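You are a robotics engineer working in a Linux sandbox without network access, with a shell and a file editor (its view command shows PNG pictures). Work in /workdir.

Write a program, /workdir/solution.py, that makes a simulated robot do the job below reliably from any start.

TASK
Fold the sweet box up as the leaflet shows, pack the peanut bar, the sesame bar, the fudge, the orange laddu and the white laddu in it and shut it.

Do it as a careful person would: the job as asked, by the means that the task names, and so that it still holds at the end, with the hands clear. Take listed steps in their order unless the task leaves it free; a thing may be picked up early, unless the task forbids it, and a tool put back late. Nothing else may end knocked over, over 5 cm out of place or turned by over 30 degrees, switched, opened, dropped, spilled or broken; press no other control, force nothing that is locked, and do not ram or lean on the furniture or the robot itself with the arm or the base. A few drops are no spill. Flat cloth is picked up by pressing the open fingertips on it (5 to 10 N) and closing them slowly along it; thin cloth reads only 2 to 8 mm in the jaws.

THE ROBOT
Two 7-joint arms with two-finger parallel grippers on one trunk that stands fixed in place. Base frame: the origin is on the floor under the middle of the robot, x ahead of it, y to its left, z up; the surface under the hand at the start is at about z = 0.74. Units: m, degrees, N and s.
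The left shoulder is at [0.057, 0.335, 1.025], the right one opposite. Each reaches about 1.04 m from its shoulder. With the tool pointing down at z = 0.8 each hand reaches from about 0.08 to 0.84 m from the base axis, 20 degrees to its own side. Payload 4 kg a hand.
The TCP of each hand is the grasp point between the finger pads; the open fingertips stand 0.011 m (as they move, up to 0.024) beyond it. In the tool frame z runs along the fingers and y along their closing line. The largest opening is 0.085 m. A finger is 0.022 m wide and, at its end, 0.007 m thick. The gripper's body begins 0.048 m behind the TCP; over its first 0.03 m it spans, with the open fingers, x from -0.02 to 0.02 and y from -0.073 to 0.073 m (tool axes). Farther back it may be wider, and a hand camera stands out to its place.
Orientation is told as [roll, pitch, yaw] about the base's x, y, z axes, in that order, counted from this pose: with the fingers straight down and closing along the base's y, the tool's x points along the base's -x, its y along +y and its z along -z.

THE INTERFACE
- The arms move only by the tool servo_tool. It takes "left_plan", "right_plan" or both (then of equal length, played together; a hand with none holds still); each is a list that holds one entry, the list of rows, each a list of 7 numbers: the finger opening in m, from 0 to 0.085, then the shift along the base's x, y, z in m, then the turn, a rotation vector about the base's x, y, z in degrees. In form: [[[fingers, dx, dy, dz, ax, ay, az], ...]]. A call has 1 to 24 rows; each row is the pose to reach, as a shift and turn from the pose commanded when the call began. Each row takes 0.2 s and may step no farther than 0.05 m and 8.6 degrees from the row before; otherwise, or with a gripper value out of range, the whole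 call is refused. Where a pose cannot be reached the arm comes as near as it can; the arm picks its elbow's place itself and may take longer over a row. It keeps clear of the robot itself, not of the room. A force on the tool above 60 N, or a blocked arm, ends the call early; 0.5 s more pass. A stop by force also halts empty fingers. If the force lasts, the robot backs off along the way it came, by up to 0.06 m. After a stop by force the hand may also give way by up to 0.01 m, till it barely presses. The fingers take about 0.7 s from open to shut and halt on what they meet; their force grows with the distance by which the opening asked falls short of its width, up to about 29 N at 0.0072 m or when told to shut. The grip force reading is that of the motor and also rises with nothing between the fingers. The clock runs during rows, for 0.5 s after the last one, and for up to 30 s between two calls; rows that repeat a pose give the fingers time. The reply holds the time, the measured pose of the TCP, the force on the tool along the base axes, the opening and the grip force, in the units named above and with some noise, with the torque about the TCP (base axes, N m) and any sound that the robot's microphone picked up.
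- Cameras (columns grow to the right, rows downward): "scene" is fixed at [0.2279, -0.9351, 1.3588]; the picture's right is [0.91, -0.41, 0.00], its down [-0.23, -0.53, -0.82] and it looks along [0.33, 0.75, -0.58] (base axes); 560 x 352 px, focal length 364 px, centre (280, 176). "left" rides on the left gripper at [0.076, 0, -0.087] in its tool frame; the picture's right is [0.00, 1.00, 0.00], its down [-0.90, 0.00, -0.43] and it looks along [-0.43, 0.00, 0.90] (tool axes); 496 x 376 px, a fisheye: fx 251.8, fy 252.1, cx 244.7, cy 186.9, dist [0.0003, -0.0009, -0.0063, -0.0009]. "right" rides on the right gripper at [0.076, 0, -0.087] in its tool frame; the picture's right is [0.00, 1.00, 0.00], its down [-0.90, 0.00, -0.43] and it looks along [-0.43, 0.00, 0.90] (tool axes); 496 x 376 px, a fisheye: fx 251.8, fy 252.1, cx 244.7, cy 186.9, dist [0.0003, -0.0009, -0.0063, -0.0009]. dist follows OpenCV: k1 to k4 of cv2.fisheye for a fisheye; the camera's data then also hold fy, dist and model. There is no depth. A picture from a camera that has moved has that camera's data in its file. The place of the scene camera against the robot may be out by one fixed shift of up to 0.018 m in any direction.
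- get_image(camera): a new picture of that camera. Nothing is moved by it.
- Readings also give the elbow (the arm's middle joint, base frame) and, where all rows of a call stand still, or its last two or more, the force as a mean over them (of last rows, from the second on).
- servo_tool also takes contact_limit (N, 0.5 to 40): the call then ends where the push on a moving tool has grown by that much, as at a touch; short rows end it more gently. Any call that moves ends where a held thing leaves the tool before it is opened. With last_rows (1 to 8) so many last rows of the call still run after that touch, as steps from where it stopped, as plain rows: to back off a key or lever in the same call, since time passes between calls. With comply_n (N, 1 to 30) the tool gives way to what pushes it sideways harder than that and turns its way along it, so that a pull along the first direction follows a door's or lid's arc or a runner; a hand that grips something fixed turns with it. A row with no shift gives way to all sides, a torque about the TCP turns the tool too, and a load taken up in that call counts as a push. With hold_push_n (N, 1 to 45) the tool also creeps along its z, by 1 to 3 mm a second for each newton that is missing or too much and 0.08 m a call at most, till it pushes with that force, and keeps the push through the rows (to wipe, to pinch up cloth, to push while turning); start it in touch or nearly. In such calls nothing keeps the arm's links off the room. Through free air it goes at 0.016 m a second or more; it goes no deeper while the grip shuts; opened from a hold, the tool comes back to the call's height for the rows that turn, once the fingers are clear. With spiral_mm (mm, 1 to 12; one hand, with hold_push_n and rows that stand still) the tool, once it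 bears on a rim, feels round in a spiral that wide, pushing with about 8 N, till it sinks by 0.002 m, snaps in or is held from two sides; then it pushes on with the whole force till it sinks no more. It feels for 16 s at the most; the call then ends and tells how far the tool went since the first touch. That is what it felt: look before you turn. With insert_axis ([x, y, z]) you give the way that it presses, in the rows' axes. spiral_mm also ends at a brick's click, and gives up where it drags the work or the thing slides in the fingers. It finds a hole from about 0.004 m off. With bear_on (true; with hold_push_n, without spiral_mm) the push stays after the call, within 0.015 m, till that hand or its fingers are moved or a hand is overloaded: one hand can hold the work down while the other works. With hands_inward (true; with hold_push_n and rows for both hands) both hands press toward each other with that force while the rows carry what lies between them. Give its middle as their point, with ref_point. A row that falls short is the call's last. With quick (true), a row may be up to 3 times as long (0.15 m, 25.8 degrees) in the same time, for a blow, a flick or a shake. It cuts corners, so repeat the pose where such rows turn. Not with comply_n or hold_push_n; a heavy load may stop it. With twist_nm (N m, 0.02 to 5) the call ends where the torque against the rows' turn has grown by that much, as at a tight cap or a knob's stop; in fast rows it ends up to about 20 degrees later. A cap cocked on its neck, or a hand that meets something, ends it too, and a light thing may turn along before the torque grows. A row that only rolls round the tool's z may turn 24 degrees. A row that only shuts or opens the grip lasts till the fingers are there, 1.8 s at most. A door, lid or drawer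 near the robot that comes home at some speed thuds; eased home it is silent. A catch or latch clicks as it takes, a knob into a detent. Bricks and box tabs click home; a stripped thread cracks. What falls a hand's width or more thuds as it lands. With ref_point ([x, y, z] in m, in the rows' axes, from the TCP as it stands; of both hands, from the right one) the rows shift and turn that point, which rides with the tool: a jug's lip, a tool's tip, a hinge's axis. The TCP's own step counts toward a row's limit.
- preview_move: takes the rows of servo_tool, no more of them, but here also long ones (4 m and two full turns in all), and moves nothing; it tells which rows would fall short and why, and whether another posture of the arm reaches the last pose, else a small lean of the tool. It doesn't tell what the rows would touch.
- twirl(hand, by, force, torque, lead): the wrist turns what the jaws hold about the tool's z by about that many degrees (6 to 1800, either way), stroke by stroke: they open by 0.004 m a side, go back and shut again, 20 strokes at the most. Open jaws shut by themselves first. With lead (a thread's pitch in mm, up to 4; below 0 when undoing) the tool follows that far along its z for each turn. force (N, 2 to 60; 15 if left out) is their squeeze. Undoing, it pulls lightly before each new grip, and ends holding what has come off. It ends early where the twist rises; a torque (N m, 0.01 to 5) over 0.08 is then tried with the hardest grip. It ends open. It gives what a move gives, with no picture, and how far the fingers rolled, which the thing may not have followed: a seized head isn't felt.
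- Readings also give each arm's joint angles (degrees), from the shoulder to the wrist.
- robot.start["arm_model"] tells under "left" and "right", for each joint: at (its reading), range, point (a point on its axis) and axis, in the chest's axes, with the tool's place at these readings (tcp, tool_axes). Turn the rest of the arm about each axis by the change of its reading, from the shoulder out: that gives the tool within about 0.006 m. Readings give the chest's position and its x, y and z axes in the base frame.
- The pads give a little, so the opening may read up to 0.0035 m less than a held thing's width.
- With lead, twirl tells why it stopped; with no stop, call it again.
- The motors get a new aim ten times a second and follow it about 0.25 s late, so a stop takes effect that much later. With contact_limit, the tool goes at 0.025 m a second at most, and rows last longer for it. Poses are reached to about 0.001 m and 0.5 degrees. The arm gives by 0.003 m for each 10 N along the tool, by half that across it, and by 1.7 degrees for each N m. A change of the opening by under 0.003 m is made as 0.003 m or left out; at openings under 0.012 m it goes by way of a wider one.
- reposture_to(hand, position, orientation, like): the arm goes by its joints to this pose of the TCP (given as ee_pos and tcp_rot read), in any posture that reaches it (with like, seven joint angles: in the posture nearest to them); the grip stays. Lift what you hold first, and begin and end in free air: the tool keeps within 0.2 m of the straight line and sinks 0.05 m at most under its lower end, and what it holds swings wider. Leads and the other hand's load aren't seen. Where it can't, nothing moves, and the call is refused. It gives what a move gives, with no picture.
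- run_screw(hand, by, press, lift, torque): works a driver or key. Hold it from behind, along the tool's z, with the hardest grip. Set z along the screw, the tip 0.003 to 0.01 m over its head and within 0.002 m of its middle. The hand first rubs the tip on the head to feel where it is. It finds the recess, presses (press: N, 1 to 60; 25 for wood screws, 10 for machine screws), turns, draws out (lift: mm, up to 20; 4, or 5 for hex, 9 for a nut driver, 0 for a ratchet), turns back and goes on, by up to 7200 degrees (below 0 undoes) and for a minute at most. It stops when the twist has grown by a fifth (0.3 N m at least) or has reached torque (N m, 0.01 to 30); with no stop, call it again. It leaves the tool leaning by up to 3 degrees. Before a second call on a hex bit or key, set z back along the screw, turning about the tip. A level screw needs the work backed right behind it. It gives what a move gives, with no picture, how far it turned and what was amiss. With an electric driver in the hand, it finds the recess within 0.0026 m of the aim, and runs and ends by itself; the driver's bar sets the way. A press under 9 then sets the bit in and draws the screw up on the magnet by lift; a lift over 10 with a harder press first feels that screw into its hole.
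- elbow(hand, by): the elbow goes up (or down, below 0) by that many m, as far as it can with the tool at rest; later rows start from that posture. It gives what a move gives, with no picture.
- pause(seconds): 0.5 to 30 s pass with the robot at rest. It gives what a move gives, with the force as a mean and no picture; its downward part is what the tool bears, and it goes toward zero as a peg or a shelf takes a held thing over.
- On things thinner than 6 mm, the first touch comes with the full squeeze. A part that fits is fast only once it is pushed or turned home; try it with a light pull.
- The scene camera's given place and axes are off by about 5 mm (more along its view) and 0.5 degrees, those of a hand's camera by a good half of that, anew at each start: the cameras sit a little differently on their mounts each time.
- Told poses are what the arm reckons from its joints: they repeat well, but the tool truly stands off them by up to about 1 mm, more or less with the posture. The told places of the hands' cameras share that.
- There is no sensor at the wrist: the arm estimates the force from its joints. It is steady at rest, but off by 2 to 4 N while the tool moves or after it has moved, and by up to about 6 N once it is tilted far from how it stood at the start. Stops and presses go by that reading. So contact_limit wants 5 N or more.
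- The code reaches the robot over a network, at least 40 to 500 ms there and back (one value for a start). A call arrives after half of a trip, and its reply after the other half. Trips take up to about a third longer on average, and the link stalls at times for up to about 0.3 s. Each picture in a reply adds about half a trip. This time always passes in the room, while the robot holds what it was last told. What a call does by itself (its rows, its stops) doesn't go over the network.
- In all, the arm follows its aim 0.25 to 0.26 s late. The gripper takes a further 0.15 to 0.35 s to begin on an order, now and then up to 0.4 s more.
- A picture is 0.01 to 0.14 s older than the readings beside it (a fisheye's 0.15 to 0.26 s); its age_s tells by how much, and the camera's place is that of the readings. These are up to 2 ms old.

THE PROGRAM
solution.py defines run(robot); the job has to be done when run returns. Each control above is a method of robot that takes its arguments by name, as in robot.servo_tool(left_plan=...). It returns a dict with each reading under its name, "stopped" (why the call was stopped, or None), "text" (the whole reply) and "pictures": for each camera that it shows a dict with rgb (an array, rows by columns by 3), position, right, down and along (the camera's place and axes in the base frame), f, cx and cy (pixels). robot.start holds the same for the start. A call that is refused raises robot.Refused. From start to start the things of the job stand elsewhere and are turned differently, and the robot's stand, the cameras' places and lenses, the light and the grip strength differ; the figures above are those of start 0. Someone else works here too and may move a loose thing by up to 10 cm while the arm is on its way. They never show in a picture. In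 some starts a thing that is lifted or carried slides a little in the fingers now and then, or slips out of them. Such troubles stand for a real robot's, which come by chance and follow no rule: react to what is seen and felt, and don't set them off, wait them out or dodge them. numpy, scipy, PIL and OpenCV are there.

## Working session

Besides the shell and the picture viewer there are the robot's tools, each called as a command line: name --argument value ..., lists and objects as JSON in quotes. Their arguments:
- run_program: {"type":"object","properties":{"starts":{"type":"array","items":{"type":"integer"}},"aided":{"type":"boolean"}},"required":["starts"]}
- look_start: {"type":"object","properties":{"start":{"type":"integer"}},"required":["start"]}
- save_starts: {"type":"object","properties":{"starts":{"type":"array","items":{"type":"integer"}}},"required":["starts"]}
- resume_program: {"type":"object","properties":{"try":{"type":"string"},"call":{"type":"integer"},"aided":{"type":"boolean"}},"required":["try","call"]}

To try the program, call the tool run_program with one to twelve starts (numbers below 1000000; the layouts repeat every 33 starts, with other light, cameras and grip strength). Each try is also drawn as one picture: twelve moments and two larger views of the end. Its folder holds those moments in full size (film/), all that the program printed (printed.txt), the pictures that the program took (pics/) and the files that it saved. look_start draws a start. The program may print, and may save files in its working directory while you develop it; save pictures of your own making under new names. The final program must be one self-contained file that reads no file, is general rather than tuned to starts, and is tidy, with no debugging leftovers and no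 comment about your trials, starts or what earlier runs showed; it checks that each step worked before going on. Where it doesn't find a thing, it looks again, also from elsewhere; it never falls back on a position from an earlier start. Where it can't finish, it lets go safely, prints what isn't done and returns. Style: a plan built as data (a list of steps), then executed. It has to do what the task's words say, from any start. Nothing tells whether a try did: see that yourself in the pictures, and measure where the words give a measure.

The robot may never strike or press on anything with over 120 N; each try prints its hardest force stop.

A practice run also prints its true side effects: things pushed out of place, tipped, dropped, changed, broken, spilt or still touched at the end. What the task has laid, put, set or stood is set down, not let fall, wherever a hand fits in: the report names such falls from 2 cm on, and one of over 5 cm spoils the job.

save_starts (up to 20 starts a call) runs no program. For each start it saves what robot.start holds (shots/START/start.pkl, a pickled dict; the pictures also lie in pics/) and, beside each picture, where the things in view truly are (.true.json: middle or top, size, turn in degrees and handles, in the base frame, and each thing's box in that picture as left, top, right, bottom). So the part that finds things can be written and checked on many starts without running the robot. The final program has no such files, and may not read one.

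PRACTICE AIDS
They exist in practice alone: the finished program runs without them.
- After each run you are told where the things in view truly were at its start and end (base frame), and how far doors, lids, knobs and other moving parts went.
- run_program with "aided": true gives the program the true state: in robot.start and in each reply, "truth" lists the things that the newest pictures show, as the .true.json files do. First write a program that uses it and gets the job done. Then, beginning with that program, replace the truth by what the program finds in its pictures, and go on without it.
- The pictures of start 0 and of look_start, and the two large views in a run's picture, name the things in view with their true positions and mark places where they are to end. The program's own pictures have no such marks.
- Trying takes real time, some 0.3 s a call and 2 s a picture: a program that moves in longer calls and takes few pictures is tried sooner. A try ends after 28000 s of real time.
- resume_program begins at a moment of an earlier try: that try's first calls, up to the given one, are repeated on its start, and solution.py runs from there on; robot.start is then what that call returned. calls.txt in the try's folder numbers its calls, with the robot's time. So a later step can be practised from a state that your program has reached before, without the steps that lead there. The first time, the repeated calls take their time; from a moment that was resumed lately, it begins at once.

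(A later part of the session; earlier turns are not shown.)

run_program --starts '[0,2,3,8,16,20]' --aided true

```text
start 0: the program ran to its end; ended at 530 s after 347 calls; force stops 0; side effects: none; picture: runs/068_start0/film.png
truly, at the start (base frame, m): sweet box middle [0.576, -0.261, 0.741], turned -168.0 degrees; peanut bar middle [0.748, 0.195, 0.75], turned -121.0 degrees; sweet box inside top [0.576, -0.262, 0.743], turned -168.0 degrees; sesame bar middle [0.549, 0.277, 0.75], turned 161.0 degrees; fudge middle [0.521, 0.137, 0.751], turned 123.0 degrees; orange laddu middle [0.523, 0.026, 0.756], turned -5.0 degrees; white laddu middle [0.687, 0.113, 0.756], turned 163.0 degrees; sweet box front wall middle [0.551, -0.141, 0.741], turned to -0.0 degrees (shut 90.0, open 0.0); sweet box right front ear middle [0.437, -0.165, 0.741], turned to -0.0 degrees (shut 90.0, open 0.0); sweet box wall top middle [0.545, -0.113, 0.741], turned to -0.0 degrees (shut 90.0, open 0.0); sweet box right side middle [0.461, -0.285, 0.741], turned to 0.0 degrees (shut 90.0, open 0.0); sweet box inner wall middle [0.539, -0.085, 0.741], turned to 0.0 degrees (shut 90.0, open 0.0); sweet box left front ear middle [0.666, -0.117, 0.741], turned to -0.0 degrees (shut 90.0, open 0.0); sweet box left side middle [0.691, -0.237, 0.741], turned to 0.0 degrees (shut 90.0, open 0.0); sweet box back wall middle [0.601, -0.38, 0.741], turned to -0.0 degrees (shut 90.0, open 0.0); sweet box right back ear middle [0.486, -0.404, 0.741], turned to 0.0 degrees (shut 90.0, open 0.0)
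truly, at the end (base frame, m): sweet box inside top [0.468, -0.206, 0.743], turned 179.0 degrees; sweet box wall top middle [0.47, -0.11, 0.793], turned to 77.5 degrees (shut 90.0, open 0.0); sweet box front wall middle [0.47, -0.107, 0.767], turned to 89.6 degrees (shut 90.0, open 0.0); sweet box inner wall middle [0.47, -0.114, 0.769], turned to 101.5 degrees (shut 90.0, open 0.0); sweet box lid flap middle [0.47, -0.118, 0.768], turned to 88.3 degrees (shut 90.0, open 0.0); sweet box back wall middle [0.467, -0.301, 0.767], turned to 89.1 degrees (shut 90.0, open 0.0); sweet box lid middle [0.468, -0.21, 0.791], turned to 91.8 degrees (shut 90.0, open 0.0); sweet box right lid wing middle [0.382, -0.205, 0.771], turned to 90.7 degrees (shut 90.0, open 0.0); sweet box right side middle [0.377, -0.202, 0.767], turned to 89.3 degrees (shut 90.0, open 0.0); sweet box left lid wing middle [0.556, -0.208, 0.771], turned to 89.0 degrees (shut 90.0, open 0.0); sweet box left side middle [0.56, -0.206, 0.767], turned to 89.3 degrees (shut 90.0, open 0.0); leaflet middle [0.891, -0.12, 0.873], turned -92.0 degrees
truly, parts that move: sweet box front wall turns from 90 (shut) to 0 (open) degrees: -0 at the start, -0 to 91.7 on the way, 89.6 at the end; sweet box right front ear turns from 90 (shut) to 0 (open) degrees: -0 at the start, -78.9 to 133.4 on the way, 89.6 at the end; sweet box wall top turns from 90 (shut) to 0 (open) degrees: -0 at the start, -0 to 80.6 on the way, 77.5 at the end; sweet box right side turns from 90 (shut) to 0 (open) degrees: 0 at the start, 0 to 161.7 on the way, 89.3 at the end; sweet box inner wall turns from 90 (shut) to 0 (open) degrees: 0 at the start, 0 to 120.7 on the way, 101.5 at the end; sweet box left front ear turns from 90 (shut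) to 0 (open) degrees: -0 at the start, -77.1 to 133.1 on the way, 89.6 at the end; sweet box left side turns from 90 (shut) to 0 (open) degrees: 0 at the start, 0 to 160.9 on the way, 89.3 at the end; sweet box back wall turns from 90 (shut) to 0 (open) degrees: -0 at the start, -1 to 90.5 on the way, 89.1 at the end

start 2: the program ran to its end; ended at 705 s after 353 calls; force stops 0; side effects: none; picture: runs/068_start2/film.png
truly, at the start (base frame, m): sweet box middle [0.699, 0.042, 0.741], turned 146.0 degrees; peanut bar middle [0.701, 0.398, 0.75], turned 28.0 degrees; sweet box inside top [0.698, 0.04, 0.743], turned 146.0 degrees; sesame bar middle [0.572, 0.317, 0.75], turned 32.0 degrees; fudge middle [0.706, 0.286, 0.751], turned 118.0 degrees; orange laddu middle [0.493, -0.027, 0.756], turned 18.0 degrees; white laddu middle [0.469, 0.102, 0.756], turned 9.0 degrees; sweet box lid middle [0.565, -0.157, 0.741], turned to 0.0 degrees (shut 90.0, open 0.0); sweet box right lid wing middle [0.475, -0.1, 0.741], turned to 0.0 degrees (shut 90.0, open 0.0); sweet box lid flap middle [0.502, -0.25, 0.741], turned to 0.0 degrees (shut 90.0, open 0.0); sweet box back wall middle [0.631, -0.06, 0.741], turned to -0.0 degrees (shut 90.0, open 0.0); sweet box right back ear middle [0.534, 0.006, 0.741], turned to 0.0 degrees (shut 90.0, open 0.0); sweet box left lid wing middle [0.652, -0.219, 0.741], turned to 0.0 degrees (shut 90.0, open 0.0); sweet box left back ear middle [0.728, -0.125, 0.741], turned to 0.0 degrees (shut 90.0, open 0.0); sweet box right front ear middle [0.671, 0.209, 0.741], turned to -0.0 degrees (shut 90.0, open 0.0); sweet box right side middle [0.602, 0.107, 0.741], turned to 0.0 degrees (shut 90.0, open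 0.0)
truly, at the end (base frame, m): sweet box inside top [0.5, -0.18, 0.743], turned 180.0 degrees; sweet box wall top middle [0.5, -0.085, 0.793], turned to 78.6 degrees (shut 90.0, open 0.0); sweet box front wall middle [0.501, -0.082, 0.767], turned to 89.6 degrees (shut 90.0, open 0.0); sweet box inner wall middle [0.5, -0.089, 0.769], turned to 100.4 degrees (shut 90.0, open 0.0); sweet box lid flap middle [0.5, -0.092, 0.769], turned to 89.2 degrees (shut 90.0, open 0.0); sweet box back wall middle [0.499, -0.275, 0.767], turned to 89.8 degrees (shut 90.0, open 0.0); sweet box lid middle [0.5, -0.183, 0.791], turned to 91.0 degrees (shut 90.0, open 0.0); sweet box right lid wing middle [0.414, -0.18, 0.771], turned to 93.8 degrees (shut 90.0, open 0.0); sweet box right side middle [0.408, -0.178, 0.767], turned to 89.3 degrees (shut 90.0, open 0.0); sweet box left lid wing middle [0.586, -0.181, 0.771], turned to 90.8 degrees (shut 90.0, open 0.0); sweet box left side middle [0.592, -0.179, 0.767], turned to 89.3 degrees (shut 90.0, open 0.0)
truly, parts that move: sweet box lid turns from 90 (shut) to 0 (open) degrees: 0 at the start, -1 to 91 on the way, 91 at the end; sweet box right lid wing turns from 90 (shut) to 0 (open) degrees: 0 at the start, 0 to 172 on the way, 93.8 at the end; sweet box lid flap turns from 90 (shut) to 0 (open) degrees: 0 at the start, 0 to 113.5 on the way, 89.2 at the end; sweet box back wall turns from 90 (shut) to 0 (open) degrees: -0 at the start, -1.2 to 90.5 on the way, 89.8 at the end; sweet box right back ear turns from 90 (shut) to 0 (open) degrees: 0 at the start, -78.9 to 172 on the way, 89.6 at the end; sweet box left lid wing turns from 90 (shut) to 0 (open) degrees: 0 at the start, 0 to 172 on the way, 90.8 at the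 end; sweet box left back ear turns from 90 (shut) to 0 (open) degrees: 0 at the start, -77.6 to 172 on the way, 89.6 at the end; sweet box right front ear turns from 90 (shut) to 0 (open) degrees: -0 at the start, -78.9 to 133 on the way, 89.6 at the end

start 3: the program ran to its end; ended at 380 s after 261 calls; force stops 0; side effects: none; picture: runs/068_start3/film.png
truly, at the start (base frame, m): sweet box middle [0.57, -0.239, 0.741], turned 172.0 degrees; peanut bar middle [0.498, 0.151, 0.75], turned -3.0 degrees; sweet box inside top [0.57, -0.241, 0.743], turned 172.0 degrees; sesame bar middle [0.698, 0.043, 0.75], turned 9.0 degrees; fudge middle [0.813, -0.026, 0.751], turned 92.0 degrees; orange laddu middle [0.601, 0.072, 0.756], turned 17.0 degrees; white laddu middle [0.5, 0.028, 0.756], turned 155.0 degrees; sweet box right side middle [0.454, -0.223, 0.741], turned to 0.0 degrees (shut 90.0, open 0.0); sweet box right front ear middle [0.472, -0.101, 0.741], turned to -0.0 degrees (shut 90.0, open 0.0); sweet box right back ear middle [0.437, -0.343, 0.741], turned to 0.0 degrees (shut 90.0, open 0.0); sweet box front wall middle [0.588, -0.118, 0.741], turned to -0.0 degrees (shut 90.0, open 0.0); sweet box back wall middle [0.552, -0.36, 0.741], turned to -0.0 degrees (shut 90.0, open 0.0); sweet box wall top middle [0.592, -0.09, 0.741], turned to -0.0 degrees (shut 90.0, open 0.0); sweet box inner wall middle [0.596, -0.062, 0.741], turned to 0.0 degrees (shut 90.0, open 0.0); sweet box left side middle [0.686, -0.256, 0.741], turned to 0.0 degrees (shut 90.0, open 0.0); sweet box left front ear middle [0.703, -0.135, 0.741], turned to -0.0 degrees (shut 90.0, open 0.0)
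truly, at the end (base frame, m): sweet box middle [0.52, -0.161, 0.741], turned 180.0 degrees; peanut bar middle [0.587, 0.19, 0.75], turned 3.0 degrees; sweet box inside top [0.52, -0.162, 0.743], turned 180.0 degrees; sesame bar middle [0.698, 0.043, 0.75], turned 9.0 degrees; fudge middle [0.813, -0.026, 0.751], turned 92.0 degrees; orange laddu middle [0.601, 0.072, 0.756], turned 17.0 degrees; white laddu middle [0.521, 0.057, 0.756], turned 154.0 degrees; sweet box right lid wing middle [0.434, -0.379, 0.824], turned to 91.7 degrees (shut 90.0, open 0.0); sweet box lid middle [0.52, -0.385, 0.805], turned to -1.1 degrees (shut 90.0, open 0.0); sweet box wall top middle [0.52, -0.067, 0.793], turned to 78.3 degrees (shut 90.0, open 0.0); sweet box right front ear middle [0.458, -0.067, 0.768], turned to 89.6 degrees (shut 90.0, open 0.0); sweet box lid flap middle [0.52, -0.474, 0.865], turned to 44.7 degrees (shut 90.0, open 0.0); sweet box right back ear middle [0.457, -0.255, 0.768], turned to 88.6 degrees (shut 90.0, open 0.0); sweet box front wall middle [0.52, -0.064, 0.767], turned to 89.6 degrees (shut 90.0, open 0.0); sweet box inner wall middle [0.52, -0.071, 0.769], turned to 100.7 degrees (shut 90.0, open 0.0); sweet box back wall middle [0.52, -0.28, 0.753], turned to 27.0 degrees (shut 90.0, open 0.0)
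truly, parts that move: sweet box right side turns from 90 (shut) to 0 (open) degrees: 0 at the start, 0 to 161.5 on the way, 88.6 at the end; sweet box right front ear turns from 90 (shut) to 0 (open) degrees: -0 at the start, -78.9 to 131.7 on the way, 89.6 at the end; sweet box right back ear turns from 90 (shut) to 0 (open) degrees: 0 at the start, -78.9 to 172 on the way, 88.6 at the end; sweet box front wall turns from 90 (shut) to 0 (open) degrees: -0 at the start, -0 to 91.8 on the way, 89.6 at the end; sweet box back wall turns from 90 (shut) to 0 (open) degrees: -0 at the start, -1.1 to 27 on the way, 27 at the end; sweet box wall top turns from 90 (shut) to 0 (open) degrees: -0 at the start, -0 to 81.2 on the way, 78.3 at the end; sweet box inner wall turns from 90 (shut) to 0 (open) degrees: 0 at the start, 0 to 121.2 on the way, 100.7 at the end; sweet box left side turns from 90 (shut) to 0 (open) degrees: 0 at the start, 0 to 161.1 on the way, 88.6 at the end

start 8: the program ran to its end; ended at 131 s after 82 calls; force stops 0; side effects: none; picture: runs/068_start8/film.png
truly, at the start (base frame, m): sweet box middle [0.621, -0.279, 0.741], turned -165.0 degrees; peanut bar middle [0.556, 0.202, 0.75], turned -46.0 degrees; sweet box inside top [0.621, -0.281, 0.743], turned -165.0 degrees; sesame bar middle [0.851, 0.179, 0.75], turned -44.0 degrees; fudge middle [0.542, 0.027, 0.751], turned -146.0 degrees; orange laddu middle [0.658, 0.17, 0.756], turned -67.0 degrees; white laddu middle [0.707, 0.003, 0.756], turned -107.0 degrees; sweet box right side middle [0.508, -0.31, 0.741], turned to 0.0 degrees (shut 90.0, open 0.0); sweet box right front ear middle [0.475, -0.192, 0.741], turned to -0.0 degrees (shut 90.0, open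 0.0); sweet box right back ear middle [0.54, -0.428, 0.741], turned to 0.0 degrees (shut 90.0, open 0.0); sweet box front wall middle [0.588, -0.161, 0.741], turned to -0.0 degrees (shut 90.0, open 0.0); sweet box inner wall middle [0.573, -0.106, 0.741], turned to 0.0 degrees (shut 90.0, open 0.0); sweet box wall top middle [0.581, -0.134, 0.741], turned to -0.0 degrees (shut 90.0, open 0.0); sweet box back wall middle [0.653, -0.397, 0.741], turned to -0.0 degrees (shut 90.0, open 0.0); sweet box left side middle [0.734, -0.248, 0.741], turned to 0.0 degrees (shut 90.0, open 0.0); sweet box left front ear middle [0.701, -0.13, 0.741], turned to -0.0 degrees (shut 90.0, open 0.0)
truly, at the end (base frame, m): sweet box middle [0.567, -0.195, 0.742], turned -177.0 degrees; peanut bar middle [0.556, 0.202, 0.75], turned -46.0 degrees; sweet box inside top [0.567, -0.196, 0.743], turned -177.0 degrees; sesame bar middle [0.851, 0.179, 0.75], turned -44.0 degrees; fudge middle [0.523, 0.105, 0.751], turned -116.0 degrees; orange laddu middle [0.658, 0.17, 0.756], turned -67.0 degrees; white laddu middle [0.707, 0.003, 0.756], turned -107.0 degrees; sweet box right side middle [0.473, -0.2, 0.767], turned to 84.5 degrees (shut 90.0, open 0.0); sweet box right front ear middle [0.448, -0.085, 0.765], turned to -38.2 degrees (shut 90.0, open 0.0); sweet box back wall middle [0.574, -0.317, 0.741], turned to -0.0 degrees (shut 90.0, open 0.0); sweet box left back ear middle [0.69, -0.309, 0.742], turned to 0.0 degrees (shut 90.0, open 0.0); sweet box front wall middle [0.56, -0.073, 0.742], turned to 0.1 degrees (shut 90.0, open 0.0); sweet box left side middle [0.684, -0.188, 0.742], turned to 0.0 degrees (shut 90.0, open 0.0); sweet box right back ear middle [0.462, -0.316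, 0.765], turned to -38.2 degrees (shut 90.0, open 0.0); sweet box wall top middle [0.558, -0.044, 0.742], turned to 0.0 degrees (shut 90.0, open 0.0); sweet box inner wall middle [0.556, -0.015, 0.742], turned to 0.0 degrees (shut 90.0, open 0.0)
truly, parts that move: sweet box right side turns from 90 (shut) to 0 (open) degrees: 0 at the start, 0 to 161.5 on the way, 84.5 at the end; sweet box right front ear turns from 90 (shut) to 0 (open) degrees: -0 at the start, -78.9 to -0 on the way, -38.2 at the end; sweet box right back ear turns from 90 (shut) to 0 (open) degrees: 0 at the start, -78.9 to 0 on the way, -38.2 at the end; sweet box front wall turns from 90 (shut) to 0 (open) degrees: -0 at the start, -0 to 0.3 on the way, 0.1 at the end; sweet box inner wall turns from 90 (shut) to 0 (open) degrees: 0 at the start, 0 to 0 on the way, 0 at the end; sweet box wall top turns from 90 (shut) to 0 (open) degrees: -0 at the start, -0 to -0 on the way, 0 at the end; sweet box back wall turns from 90 (shut) to 0 (open) degrees: -0 at the start, -0 to -0 on the way, -0 at the end; sweet box left side turns from 90 (shut) to 0 (open) degrees: 0 at the start, 0 to 0 on the way, 0 at the end

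start 16: the program ran to its end; ended at 517 s after 339 calls; force stops 0; side effects: none; picture: runs/068_start16/film.png
truly, at the start (base frame, m): sweet box middle [0.584, -0.238, 0.741], turned -144.0 degrees; peanut bar middle [0.792, -0.013, 0.75], turned -168.0 degrees; sweet box inside top [0.585, -0.24, 0.743], turned -144.0 degrees; sesame bar middle [0.66, 0.057, 0.75], turned -141.0 degrees; fudge middle [0.623, 0.208, 0.751], turned 151.0 degrees; orange laddu middle [0.506, 0.028, 0.756], turned 53.0 degrees; white laddu middle [0.497, 0.117, 0.756], turned -111.0 degrees; sweet box right side middle [0.489, -0.306, 0.741], turned to 0.0 degrees (shut 90.0, open 0.0); sweet box right back ear middle [0.56, -0.405, 0.741], turned to 0.0 degrees (shut 90.0, open 0.0); sweet box back wall middle [0.655, -0.337, 0.741], turned to -0.0 degrees (shut 90.0, open 0.0); sweet box right front ear middle [0.417, -0.207, 0.741], turned to -0.0 degrees (shut 90.0, open 0.0); sweet box front wall middle [0.512, -0.139, 0.741], turned to -0.0 degrees (shut 90.0, open 0.0); sweet box right lid wing middle [0.638, -0.498, 0.741], turned to 0.0 degrees (shut 90.0, open 0.0); sweet box lid middle [0.723, -0.432, 0.741], turned to 0.0 degrees (shut 90.0, open 0.0); sweet box left side middle [0.679, -0.17, 0.741], turned to 0.0 degrees (shut 90.0, open 0.0); sweet box wall top middle [0.496, -0.115, 0.741], turned to -0.0 degrees (shut 90.0, open 0.0)
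truly, at the end (base frame, m): sweet box inside top [0.52, -0.161, 0.743], turned 179.0 degrees; sweet box wall top middle [0.521, -0.065, 0.793], turned to 80.5 degrees (shut 90.0, open 0.0); sweet box front wall middle [0.521, -0.062, 0.767], turned to 89.5 degrees (shut 90.0, open 0.0); sweet box inner wall middle [0.521, -0.069, 0.769], turned to 98.6 degrees (shut 90.0, open 0.0); sweet box lid flap middle [0.521, -0.073, 0.769], turned to 88.1 degrees (shut 90.0, open 0.0); sweet box back wall middle [0.519, -0.256, 0.767], turned to 89.0 degrees (shut 90.0, open 0.0); sweet box lid middle [0.52, -0.165, 0.791], turned to 91.9 degrees (shut 90.0, open 0.0); sweet box right lid wing middle [0.434, -0.161, 0.771], turned to 92.5 degrees (shut 90.0, open 0.0); sweet box right side middle [0.428, -0.158, 0.767], turned to 89.3 degrees (shut 90.0, open 0.0); sweet box left lid wing middle [0.607, -0.163, 0.771], turned to 88.7 degrees (shut 90.0, open 0.0); sweet box left side middle [0.612, -0.16, 0.767], turned to 89.3 degrees (shut 90.0, open 0.0)
truly, parts that move: sweet box right side turns from 90 (shut) to 0 (open) degrees: 0 at the start, 0 to 161.3 on the way, 89.3 at the end; sweet box right back ear turns from 90 (shut) to 0 (open) degrees: 0 at the start, -78.9 to 172 on the way, 89.5 at the end; sweet box back wall turns from 90 (shut) to 0 (open) degrees: -0 at the start, -1 to 90.5 on the way, 89 at the end; sweet box right front ear turns from 90 (shut) to 0 (open) degrees: -0 at the start, -78.9 to 133.8 on the way, 89.6 at the end; sweet box front wall turns from 90 (shut) to 0 (open) degrees: -0 at the start, -0 to 92.1 on the way, 89.5 at the end; sweet box right lid wing turns from 90 (shut) to 0 (open) degrees: 0 at the start, 0 to 172 on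 the way, 92.5 at the end; sweet box lid turns from 90 (shut) to 0 (open) degrees: 0 at the start, -1.1 to 91.9 on the way, 91.9 at the end; sweet box left side turns from 90 (shut) to 0 (open) degrees: 0 at the start, 0 to 161 on the way, 89.3 at the end

start 20: the program ran to its end; ended at 551 s after 361 calls; force stops 0; side effects: none; picture: runs/068_start20/film.png
truly, at the start (base frame, m): sweet box middle [0.599, -0.271, 0.741], turned 170.0 degrees; peanut bar middle [0.577, 0.024, 0.75], turned -92.0 degrees; sweet box inside top [0.598, -0.273, 0.743], turned 170.0 degrees; sesame bar middle [0.807, -0.012, 0.75], turned 16.0 degrees; fudge middle [0.459, 0.102, 0.751], turned 53.0 degrees; orange laddu middle [0.705, -0.027, 0.756], turned 117.0 degrees; white laddu middle [0.427, -0.076, 0.756], turned 117.0 degrees; sweet box back wall middle [0.577, -0.391, 0.741], turned to -0.0 degrees (shut 90.0, open 0.0); sweet box right back ear middle [0.462, -0.37, 0.741], turned to 0.0 degrees (shut 90.0, open 0.0); sweet box right side middle [0.483, -0.25, 0.741], turned to 0.0 degrees (shut 90.0, open 0.0); sweet box lid middle [0.555, -0.506, 0.741], turned to 0.0 degrees (shut 90.0, open 0.0); sweet box right lid wing middle [0.449, -0.49, 0.741], turned to 0.0 degrees (shut 90.0, open 0.0); sweet box left back ear middle [0.692, -0.412, 0.741], turned to 0.0 degrees (shut 90.0, open 0.0); sweet box left side middle [0.714, -0.292, 0.741], turned to 0.0 degrees (shut 90.0, open 0.0); sweet box front wall middle [0.621, -0.151, 0.741], turned to -0.0 degrees (shut 90.0, open 0.0); sweet box right front ear middle [0.506, -0.129, 0.741], turned to -0.0 degrees (shut 90.0, open 0.0)
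truly, at the end (base frame, m): sweet box inside top [0.47, -0.202, 0.743], turned 180.0 degrees; sweet box wall top middle [0.47, -0.107, 0.793], turned to 79.4 degrees (shut 90.0, open 0.0); sweet box front wall middle [0.47, -0.104, 0.767], turned to 89.5 degrees (shut 90.0, open 0.0); sweet box inner wall middle [0.47, -0.111, 0.769], turned to 99.6 degrees (shut 90.0, open 0.0); sweet box lid flap middle [0.47, -0.115, 0.769], turned to 88.9 degrees (shut 90.0, open 0.0); sweet box back wall middle [0.469, -0.298, 0.767], turned to 89.6 degrees (shut 90.0, open 0.0); sweet box lid middle [0.47, -0.206, 0.791], turned to 91.3 degrees (shut 90.0, open 0.0); sweet box right lid wing middle [0.383, -0.202, 0.771], turned to 89.5 degrees (shut 90.0, open 0.0); sweet box right side middle [0.378, -0.2, 0.767], turned to 89.3 degrees (shut 90.0, open 0.0); sweet box left lid wing middle [0.557, -0.203, 0.771], turned to 88.4 degrees (shut 90.0, open 0.0); sweet box left side middle [0.562, -0.201, 0.767], turned to 89.3 degrees (shut 90.0, open 0.0); leaflet middle [0.864, -0.384, 0.873], turned -92.0 degrees
truly, parts that move: sweet box back wall turns from 90 (shut) to 0 (open) degrees: -0 at the start, -0.6 to 90.5 on the way, 89.6 at the end; sweet box right back ear turns from 90 (shut) to 0 (open) degrees: 0 at the start, -78.9 to 172 on the way, 89.6 at the end; sweet box right side turns from 90 (shut) to 0 (open) degrees: 0 at the start, 0 to 161.5 on the way, 89.3 at the end; sweet box lid turns from 90 (shut) to 0 (open) degrees: 0 at the start, -1.2 to 91.3 on the way, 91.3 at the end; sweet box right lid wing turns from 90 (shut) to 0 (open) degrees: 0 at the start, 0 to 168.1 on the way, 89.5 at the end; sweet box left back ear turns from 90 (shut) to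 0 (open) degrees: 0 at the start, -77.6 to 172 on the way, 89.6 at the end; sweet box left side turns from 90 (shut) to 0 (open) degrees: 0 at the start, 0 to 161 on the way, 89.3 at the end; sweet box front wall turns from 90 (shut) to 0 (open) degrees: -0 at the start, -0 to 91.7 on the way, 89.5 at the end
```

```bash
cd /workdir && ./lg 68 -q | cut -c1-170
```

```text
03/12:19
## 068_start2
[0]!! reposture [-28.0, 34.4, -65.3, 84.6, 31.2, 81.1, 141.9] None
[5]!! 67 stopped in row 3 (right hand): the held thing left the tool; the commanded pose is now the measured one
[14]!! 189 stopped in row 3 (right hand): the held thing left the tool; the commanded pose is now the measured one
[23]== DONE t 704
## 068_start20
[9]!! 137 stopped in row 10 (left hand): the held thing left the tool; the commanded pose is now the measured one
[19]!A 286 left [ 2.8  0.7  3.1  0.  -0.6  0.1  0. ]
[19]!! 292 stopped in row 3 (left hand): the held thing left the tool; the commanded pose is now the measured one
[21]!A 314 left [ 1.3 -1.5  3.5  0.  -0.3 -0.   0. ]
[22]!A 323 left [-1.3  1.7 -3.   0.   0.3  0.2  0. ]
[23]!! 353 stopped in row 5 (right hand): the held thing left the tool; the commanded pose is now the measured one
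[23]== DONE t 551
## 068_start16
[9]!! 114 stopped in row 16 (left hand): the held thing left the tool; the commanded pose is now the measured one
[18]!A 251 left [ 2.7 -0.6  4.7 -0.2 -0.2  0.2  0. ]
[18]!! 257 stopped in row 3 (left hand): the held thing left the tool; the commanded pose is now the measured one
[23]!! 331 stopped in row 5 (right hand): the held thing left the tool; the commanded pose is now the measured one
[23]== DONE t 516
## 068_start0
[9]!! 122 stopped in row 9 (left hand): the held thing left the tool; the commanded pose is now the measured one
[9]!! 123 stopped in row 11 (left hand): the held thing left the tool; the commanded pose is now the measured one
[23]!! 339 stopped in row 4 (right hand): the held thing left the tool; the commanded pose is now the measured one
[23]== DONE t 530
## 068_start8
[2]!! 24 stopped in row 6 (left hand): the held thing left the tool; the commanded pose is now the measured one
[3]!J 38 right -175 -70 -106 52 -64 91 14
[3]!J 41 right -174 -75 -108 56 -68 84 17
[3]!J 42 right -174 -76 -109 56 -68 83 17
[5]!! 62 left hand out of reach, approached as far as the arm can: row 9 (row 9: the arm would meet the other arm; short by 0.011 m and 2.0 degrees)
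[5]XX 62 fold the far side up: a move was stopped: out of reach
[5]!! 68 left hand out of reach, approached as far as the arm can: row 7 (row 7: the arm would meet the other arm; short by 0.007 m and 3.0 degrees)
[5]XX 68 fold the far side up: a move was stopped: out of reach
[5]!! 74 left hand out of reach, approached as far as the arm can: row 9 (row 9: the arm would meet the other arm; short by 0.007 m and 3.0 degrees)
[5]XX 74 fold the far side up: a move was stopped: out of reach
[5]!! 76 left hand out of reach, approached as far as the arm can: row 9 (row 9: the arm would meet the other arm; short by 0.011 m and 0.0 degrees)
[5]!! 80 left hand out of reach, approached as far as the arm can: row 10 (row 10: the arm would meet the other arm; short by 0.007 m and 3.0 degrees)
[5]XX 80 fold the far side up: a move was stopped: out of reach
[5]!! 82 left hand out of reach, approached as far as the arm can: row 8 (row 8: the arm would meet the other arm; short by 0.009 m and 0.0 degrees)
[5]XX FAILED
## 068_start3
[9]!! 120 stopped in row 12 (left hand): the held thing left the tool; the commanded pose is now the measured one
[9]!! 121 stopped in row 8 (left hand): the held thing left the tool; the commanded pose is now the measured one
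[18]XX 256 pack the peanut bar: the peanut bar has been moved
[18]XX Traceback (most recent call last):
```

```bash
cd /workdir && ./st 068_start3 18 | cut -c1-200; tail -12 runs/068_start3/log.txt | cut -c1-200; head -22 runs/068_start8/joints.txt | cut -c1-190
```

```text
== 18 pack the peanut bar (call 249, t 359)
250 pack:2 L-35,55,86 R0,-277,229 *box0,5,0
V252 0.82 at [ 521.3 -161.2 -0.2] err [ 1. -0.3 -0.2] f=47/45
253 find_again:7 L-56,323,90
S254 peanut 0.90 e[-1, 0]
255 carry:4 L-25,311,44 fl(1 2 3)
A256
XX 256 pack the peanut bar: the peanut bar has been moved
258 let_go:6 L-24,326,122 R0,-282,309
259 find_box:5 L-69,128,168 R-67,-170,168 *bw27
XX Traceback (most recent call last):
File "solution.py", line 1741, in run
if not carry_out(job,step): spy.p('XX FAILED'); break
~~~~~~~~~^^^^^^^^^^
File "solution.py", line 1624, in carry_out
job.take_stock(attempt > 0)
~~~~~~~~~~~~~~^^^^^^^^^^^^^
File "solution.py", line 1446, in take_stock
self.find_box()
~~~~~~~~~~~~~^^
File "solution.py", line 1012, in find_box
if self.look_around():
~~~~~~~~~~~~~~~~^^
File "solution.py", line 997, in look_around
guesses = [Box(self.box.place, {**self.box.angle, **lid}) for lid in [{}] + LID_RESTS * self.is_shutting()]
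~~~~~~~~~~^~~~~~~~~~~~~~~~~~~~
TypeError: can't multiply sequence by non-int of type 'numpy.bool'

    ~~~~~~~~~~~~~~^^^^^^^^^^^^^
  File "solution.py", line 1446, in take_stock
    self.find_box()
    ~~~~~~~~~~~~~^^
  File "solution.py", line 1012, in find_box
    if self.look_around():
       ~~~~~~~~~~~~~~~~^^
  File "solution.py", line 997, in look_around
    guesses = [Box(self.box.place, {**self.box.angle, **lid}) for lid in [{}] + LID_RESTS * self.is_shutting()]
                                                                                ~~~~~~~~~~^~~~~~~~~~~~~~~~~~~~
TypeError: can't multiply sequence by non-int of type 'numpy.bool'

3 calibrate l [34, 59, -25, 52, 22, 73, 126] [538, -110, 90, 0, 0, 0] r [-35, 69, -65, 53, 58, 84, 168] [681, -496, 90, 0, 0, 0]
6 calibrate l [40, 53, -10, 39, 8, 88, 44] [538, -110, 211, 90, 0, 0] r [-29, 59, -54, 40, 44, 94, 88] [681, -497, 210, -90, 0, 0]
9 calibrate l [45, 58, 7, 53, -6, 70, -39] [538, -110, 80, 180, 0, 0] r [-29, 62, -38, 54, 35, 74, -2] [681, -496, 80, -180, 0, 0]
12 survey l [39, 13, 18, 114, 9, 31, -28] [513, 190, 219, 180, -25, 0] r [-61, -12, -57, 133, -23, 30, 20] [393, -300, 219, -180, -25, 0]
15 find_sweets l [39, 13, 19, 114, 9, 31, -28] [512, 190, 219, 180, -25, 0]
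17 find_sweets l [22, 34, 12, 79, -2, 43, -12] [703, 190, 219, 180, -25, 0]
19 find_again l [31, 37, -1, 96, 1, 37, -1] [515, 43, 90, 148, -9, 5]
21 carry l [28, 50, -6, 78, 6, 53, 18] [542, 27, 43, 126, 0, 0]
23 carry l [29, 53, -6, 79, 6, 49, 17] [542, 27, 6, 126, 0, 0]
24 close_on l [29, 52, -6, 79, 6, 49, 17] [542, 27, 6, 126, 0, 0]
25 close_on l [29, 52, -6, 79, 6, 49, 17] [542, 27, 7, 126, 0, 0] r [-62, -12, -57, 133, -23, 30, 20] [393, -300, 219, -180, -25, 0]
26 close_on l [29, 52, -6, 79, 6, 50, 17] [542, 27, 6, 126, 0, 0]
27 close_on l [29, 52, -6, 78, 6, 50, 17] [542, 27, 6, 126, 0, 0]
28 close_on l [29, 52, -6, 79, 6, 50, 17] [542, 27, 6, 126, 0, 0]
29 close_on l [29, 52, -6, 79, 6, 50, 17] [542, 27, 6, 126, 0, 0]
30 close_on l [29, 52, -6, 78, 6, 50, 17] [542, 26, 6, 126, 0, 0]
31 close_on l [29, 52, -6, 79, 7, 49, 17] [542, 27, 6, 126, 0, 0]
32 close_on l [29, 52, -6, 79, 7, 49, 17] [542, 27, 6, 126, 0, 0]
33 close_on l [29, 52, -6, 79, 7, 49, 17] [542, 27, 6, 126, 0, 0]
34 carry l [26, 44, 0, 91, 0, 45, 0] [522, 106, 36, 154, 0, 0]
35 carry l [26, 46, 0, 92, 0, 41, 0] [522, 106, 6, 154, 0, 0]
36 carry l [26, 40, 0, 89, 0, 51, 0] [522, 106, 90, 154, 0, 0]
```

```bash
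cd /workdir && ./st 068_start20 19 | cut -c1-150 | head -20; ./st 068_start20 21 | cut -c1-150 | head -12; ./st 068_start20 22 | cut -c1-150 | head -8;  ./st 068_start16 18 | cut -c1-150 | head -12; grep -E "^(286|287|314|315|323|324) " runs/068_start20/joints.txt; sed -n 23,26p runs/068_start8/joints.txt
```

```text
== 19 pack the sesame bar (call 280, t 417)
281 pack:2 L-35,57,85 R1,-277,230
V283 0.84 at [ 471.6 -202.6 -0.3] err [ 1. -1.2 -0. ]
284 find_again:7 L310,203,77
S285 sesame 0.94 e[-1, -1]
286 carry:4 L336,192,52 fl(0 2 4)
!A 286 left [ 2.8  0.7  3.1  0.  -0.6  0.1  0. ]
287 carry:4 L332,191,45
A288 0.94 [1. 0.]
289 carry:6 L331,191,10
290 close_on:3 L331,191,9 w40.7 g5
291 carry:11 L-32,-37,40
292 carry:14 L-32,-37,10
!! 292 stopped in row 3 (left hand): the held thing left the tool; the commanded pose is now the measured one
293 carry:14 L-30,-36,14 R0,-277,229
294 carry:17 L-30,-36,91
A295 0.90 [ 0. -2.]
== 21 pack the orange laddu (call 308, t 467)
309 pack:2 L-35,57,85 R0,-277,230
V311 0.83 at [ 471.7 -202.4 -0.3] err [ 1. -1. 0.]
312 find_again:7 L203,192,90
S313 orange 0.91 e[-1, -1]
314 carry:4 L233,174,52
!A 314 left [ 1.3 -1.5  3.5  0.  -0.3 -0.   0. ]
315 carry:4 L230,177,44 fl(0 3 2)
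A316 0.79 [-1  1]
317 carry:6 L230,177,8
318 close_on:3 L230,176,9 w40.5 g2
319 carry:11 L-55,44,43
== 22 pack the white laddu (call 322, t 488)
323 pack:2 L-36,58,82 R0,-277,230
!A 323 left [-1.3  1.7 -3.   0.   0.3  0.2  0. ]
324 pack:2 L-35,57,85
V326 0.84 at [ 471.5 -201.7 -0.5] err [ 0.9 -1. -0.2]
327 find_again:7 L30,337,90
S328 white 0.98 e[-1, -1]
329 carry:4 L58,323,46
== 18 pack the peanut bar (call 245, t 357)
246 pack:2 L-34,56,85 R0,-277,230 *box-3,5,1
V248 0.79 at [ 520.8 -160.2 -0.7] err [ 1.1 -1.1 -0. ]
249 find_again:7 L245,160,80 *l-1
S250 peanut 0.95 e[-1, 0]
251 carry:4 L271,150,54
!A 251 left [ 2.7 -0.6  4.7 -0.2 -0.2  0.2  0. ]
252 carry:4 L266,151,45
A253 0.95 [-1.  0.]
254 carry:6 L267,150,10
255 close_on:3 L266,150,10 w40.9 g4
256 carry:11 L29,-36,39 *bw26
286 carry l [13, 70, -22, 38, 7, 50, 54] [809, -12, 52, 106, -17, 21]
287 carry l [13, 71, -22, 38, 7, 50, 54] [804, -13, 45, 106, -16, 21]
314 carry l [32, 62, 4, 48, 0, 58, -16] [705, -29, 52, 165, -12, 3]
315 carry l [31, 63, 3, 48, 0, 57, -15] [702, -26, 44, 165, -12, 3]
323 pack l [60, 44, 8, 85, 4, 39, -38] [436, -144, 82, 160, -14, 5] r [-26, 21, -8, 92, 3, 68, 17] [470, -480, 230, -180, 0, 0]
324 pack l [61, 44, 8, 84, 4, 40, -38] [437, -146, 85, 160, -14, 5]
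38 lay_straight l [42, 63, -6, 38, 4, 62, 7] [605, -221, 90, 127, -10, 13] r [-175, -70, -106, 52, -64, 91, 14] [682, -500, 90, -210, 0, 0]
41 lay_straight l [42, 68, -6, 43, 4, 54, 7] [605, -221, 14, 127, -10, 13] r [-174, -75, -108, 56, -68, 84, 17] [682, -501, 11, -210, 0, 0]
42 lay_straight l [42, 69, -6, 43, 4, 52, 7] [605, -222, 6, 127, -10, 13] r [-174, -76, -109, 56, -68, 83, 17] [682, -501, 2, -210, 0, 0]
43 lay_straight l [29, 57, -16, 74, 7, 36, 28] [562, -118, 6, 110, -6, 16] r [-153, -70, -104, 97, -71, 74, 17] [544, -409, 2, -227, -1, 0]
```

```bash
cd /workdir && cat > jstat.py <<'E'
import re,glob,sys,numpy as np
from collections import defaultdict
W=defaultdict(list)
for pat in sys.argv[1:]:
  for d in sorted(glob.glob(f'runs/{pat}_*')):
    steps=[(int(m[2]),int(m[1])) for m in re.finditer(r'== (\d+) .*call (\d+)',open(d+'/log.txt').read())]
    for l in open(d+'/joints.txt'):
        n=int(l.split()[0]); st=max([s for c,s in steps if c<n] or [0])
        for h,J,q in re.findall(r'([lr]) (\[.*?\]) (\[.*?\])',l):
            J=eval(J)
            if J[1]<14 and J[1]>-50: W[(st,l.split()[1],h,'j2')].append((J[1],d.split('start')[1],eval(q)))
            if J[5]<10: W[(st,l.split()[1],h,'j6')].append((J[5],d.split('start')[1],eval(q)))
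for k,v in sorted(W.items()): print(k,len(v),min(v),sorted(x[0] for x in v)[:12])
E
python3 jstat.py 064 068
```

```text
(1, 'find_sweets', 'l', 'j2') 9 (13, '11', [512, 190, 218, 180, -25, 0]) [13, 13, 13, 13, 13, 13, 13, 13, 13]
(1, 'survey', 'l', 'j2') 9 (12, '11', [512, 190, 220, 180, -25, 0]) [12, 13, 13, 13, 13, 13, 13, 13, 13]
(1, 'survey', 'r', 'j2') 12 (-12, '8', [392, -300, 219, -180, -25, 0]) [-12, -12, -8, -7, -7, -7, -7, -7, -6, -6, -6, -6]
(2, 'close_on', 'r', 'j2') 1 (-12, '8', [393, -300, 219, -180, -25, 0]) [-12]
(3, 'lay_straight', 'l', 'j6') 1 (2, '13', [532, -124, 9, 115, -15, 30]) [2]
(4, 'fold_up', 'r', 'j6') 1 (9, '16', [413, -232, -8, -275, -24, 29]) [9]
(5, 'find_box', 'r', 'j2') 3 (-31, '8', [501, -365, 169, -180, -25, 0]) [-31, -24, -19]
(5, 'let_go', 'r', 'j2') 3 (-46, '8', [604, -268, 174, -232, -5, 0]) [-46, -44, -41]
(5, 'prise', 'r', 'j2') 2 (-49, '8', [598, -278, 126, -226, -7, 0]) [-49, -48]
(9, 'find_box', 'r', 'j2') 7 (11, '3', [463, -386, 168, -180, -25, 0]) [11, 12, 12, 12, 13, 13, 13]
(17, 'find_box', 'r', 'j2') 1 (12, '8', [484, -299, 169, -180, -25, 0]) [12]
(17, 'find_sweets', 'l', 'j2') 1 (13, '8', [512, 191, 219, 180, -25, 0]) [13]
(18, 'find_box', 'r', 'j2') 2 (8, '28', [452, -329, 169, -180, -25, 0]) [8, 8]
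(18, 'find_sweets', 'l', 'j2') 2 (13, '28', [513, 190, 219, 180, -25, 0]) [13, 13]
(18, 'nudge', 'l', 'j6') 2 (7, '28', [755, 163, 56, 169, -34, 7]) [7, 8]
(19, 'find_box', 'r', 'j2') 1 (8, '11', [455, -331, 168, -180, -25, 0]) [8]
(22, 'find_box', 'r', 'j2') 10 (7, '28', [452, -329, 170, -180, -25, 0]) [7, 8, 8, 8, 9, 11, 12, 12, 13, 13]
(22, 'let_go', 'r', 'j2') 5 (-4, '28', [421, -285, 234, -180, -25, 0]) [-4, -4, -2, 3, 12]
```

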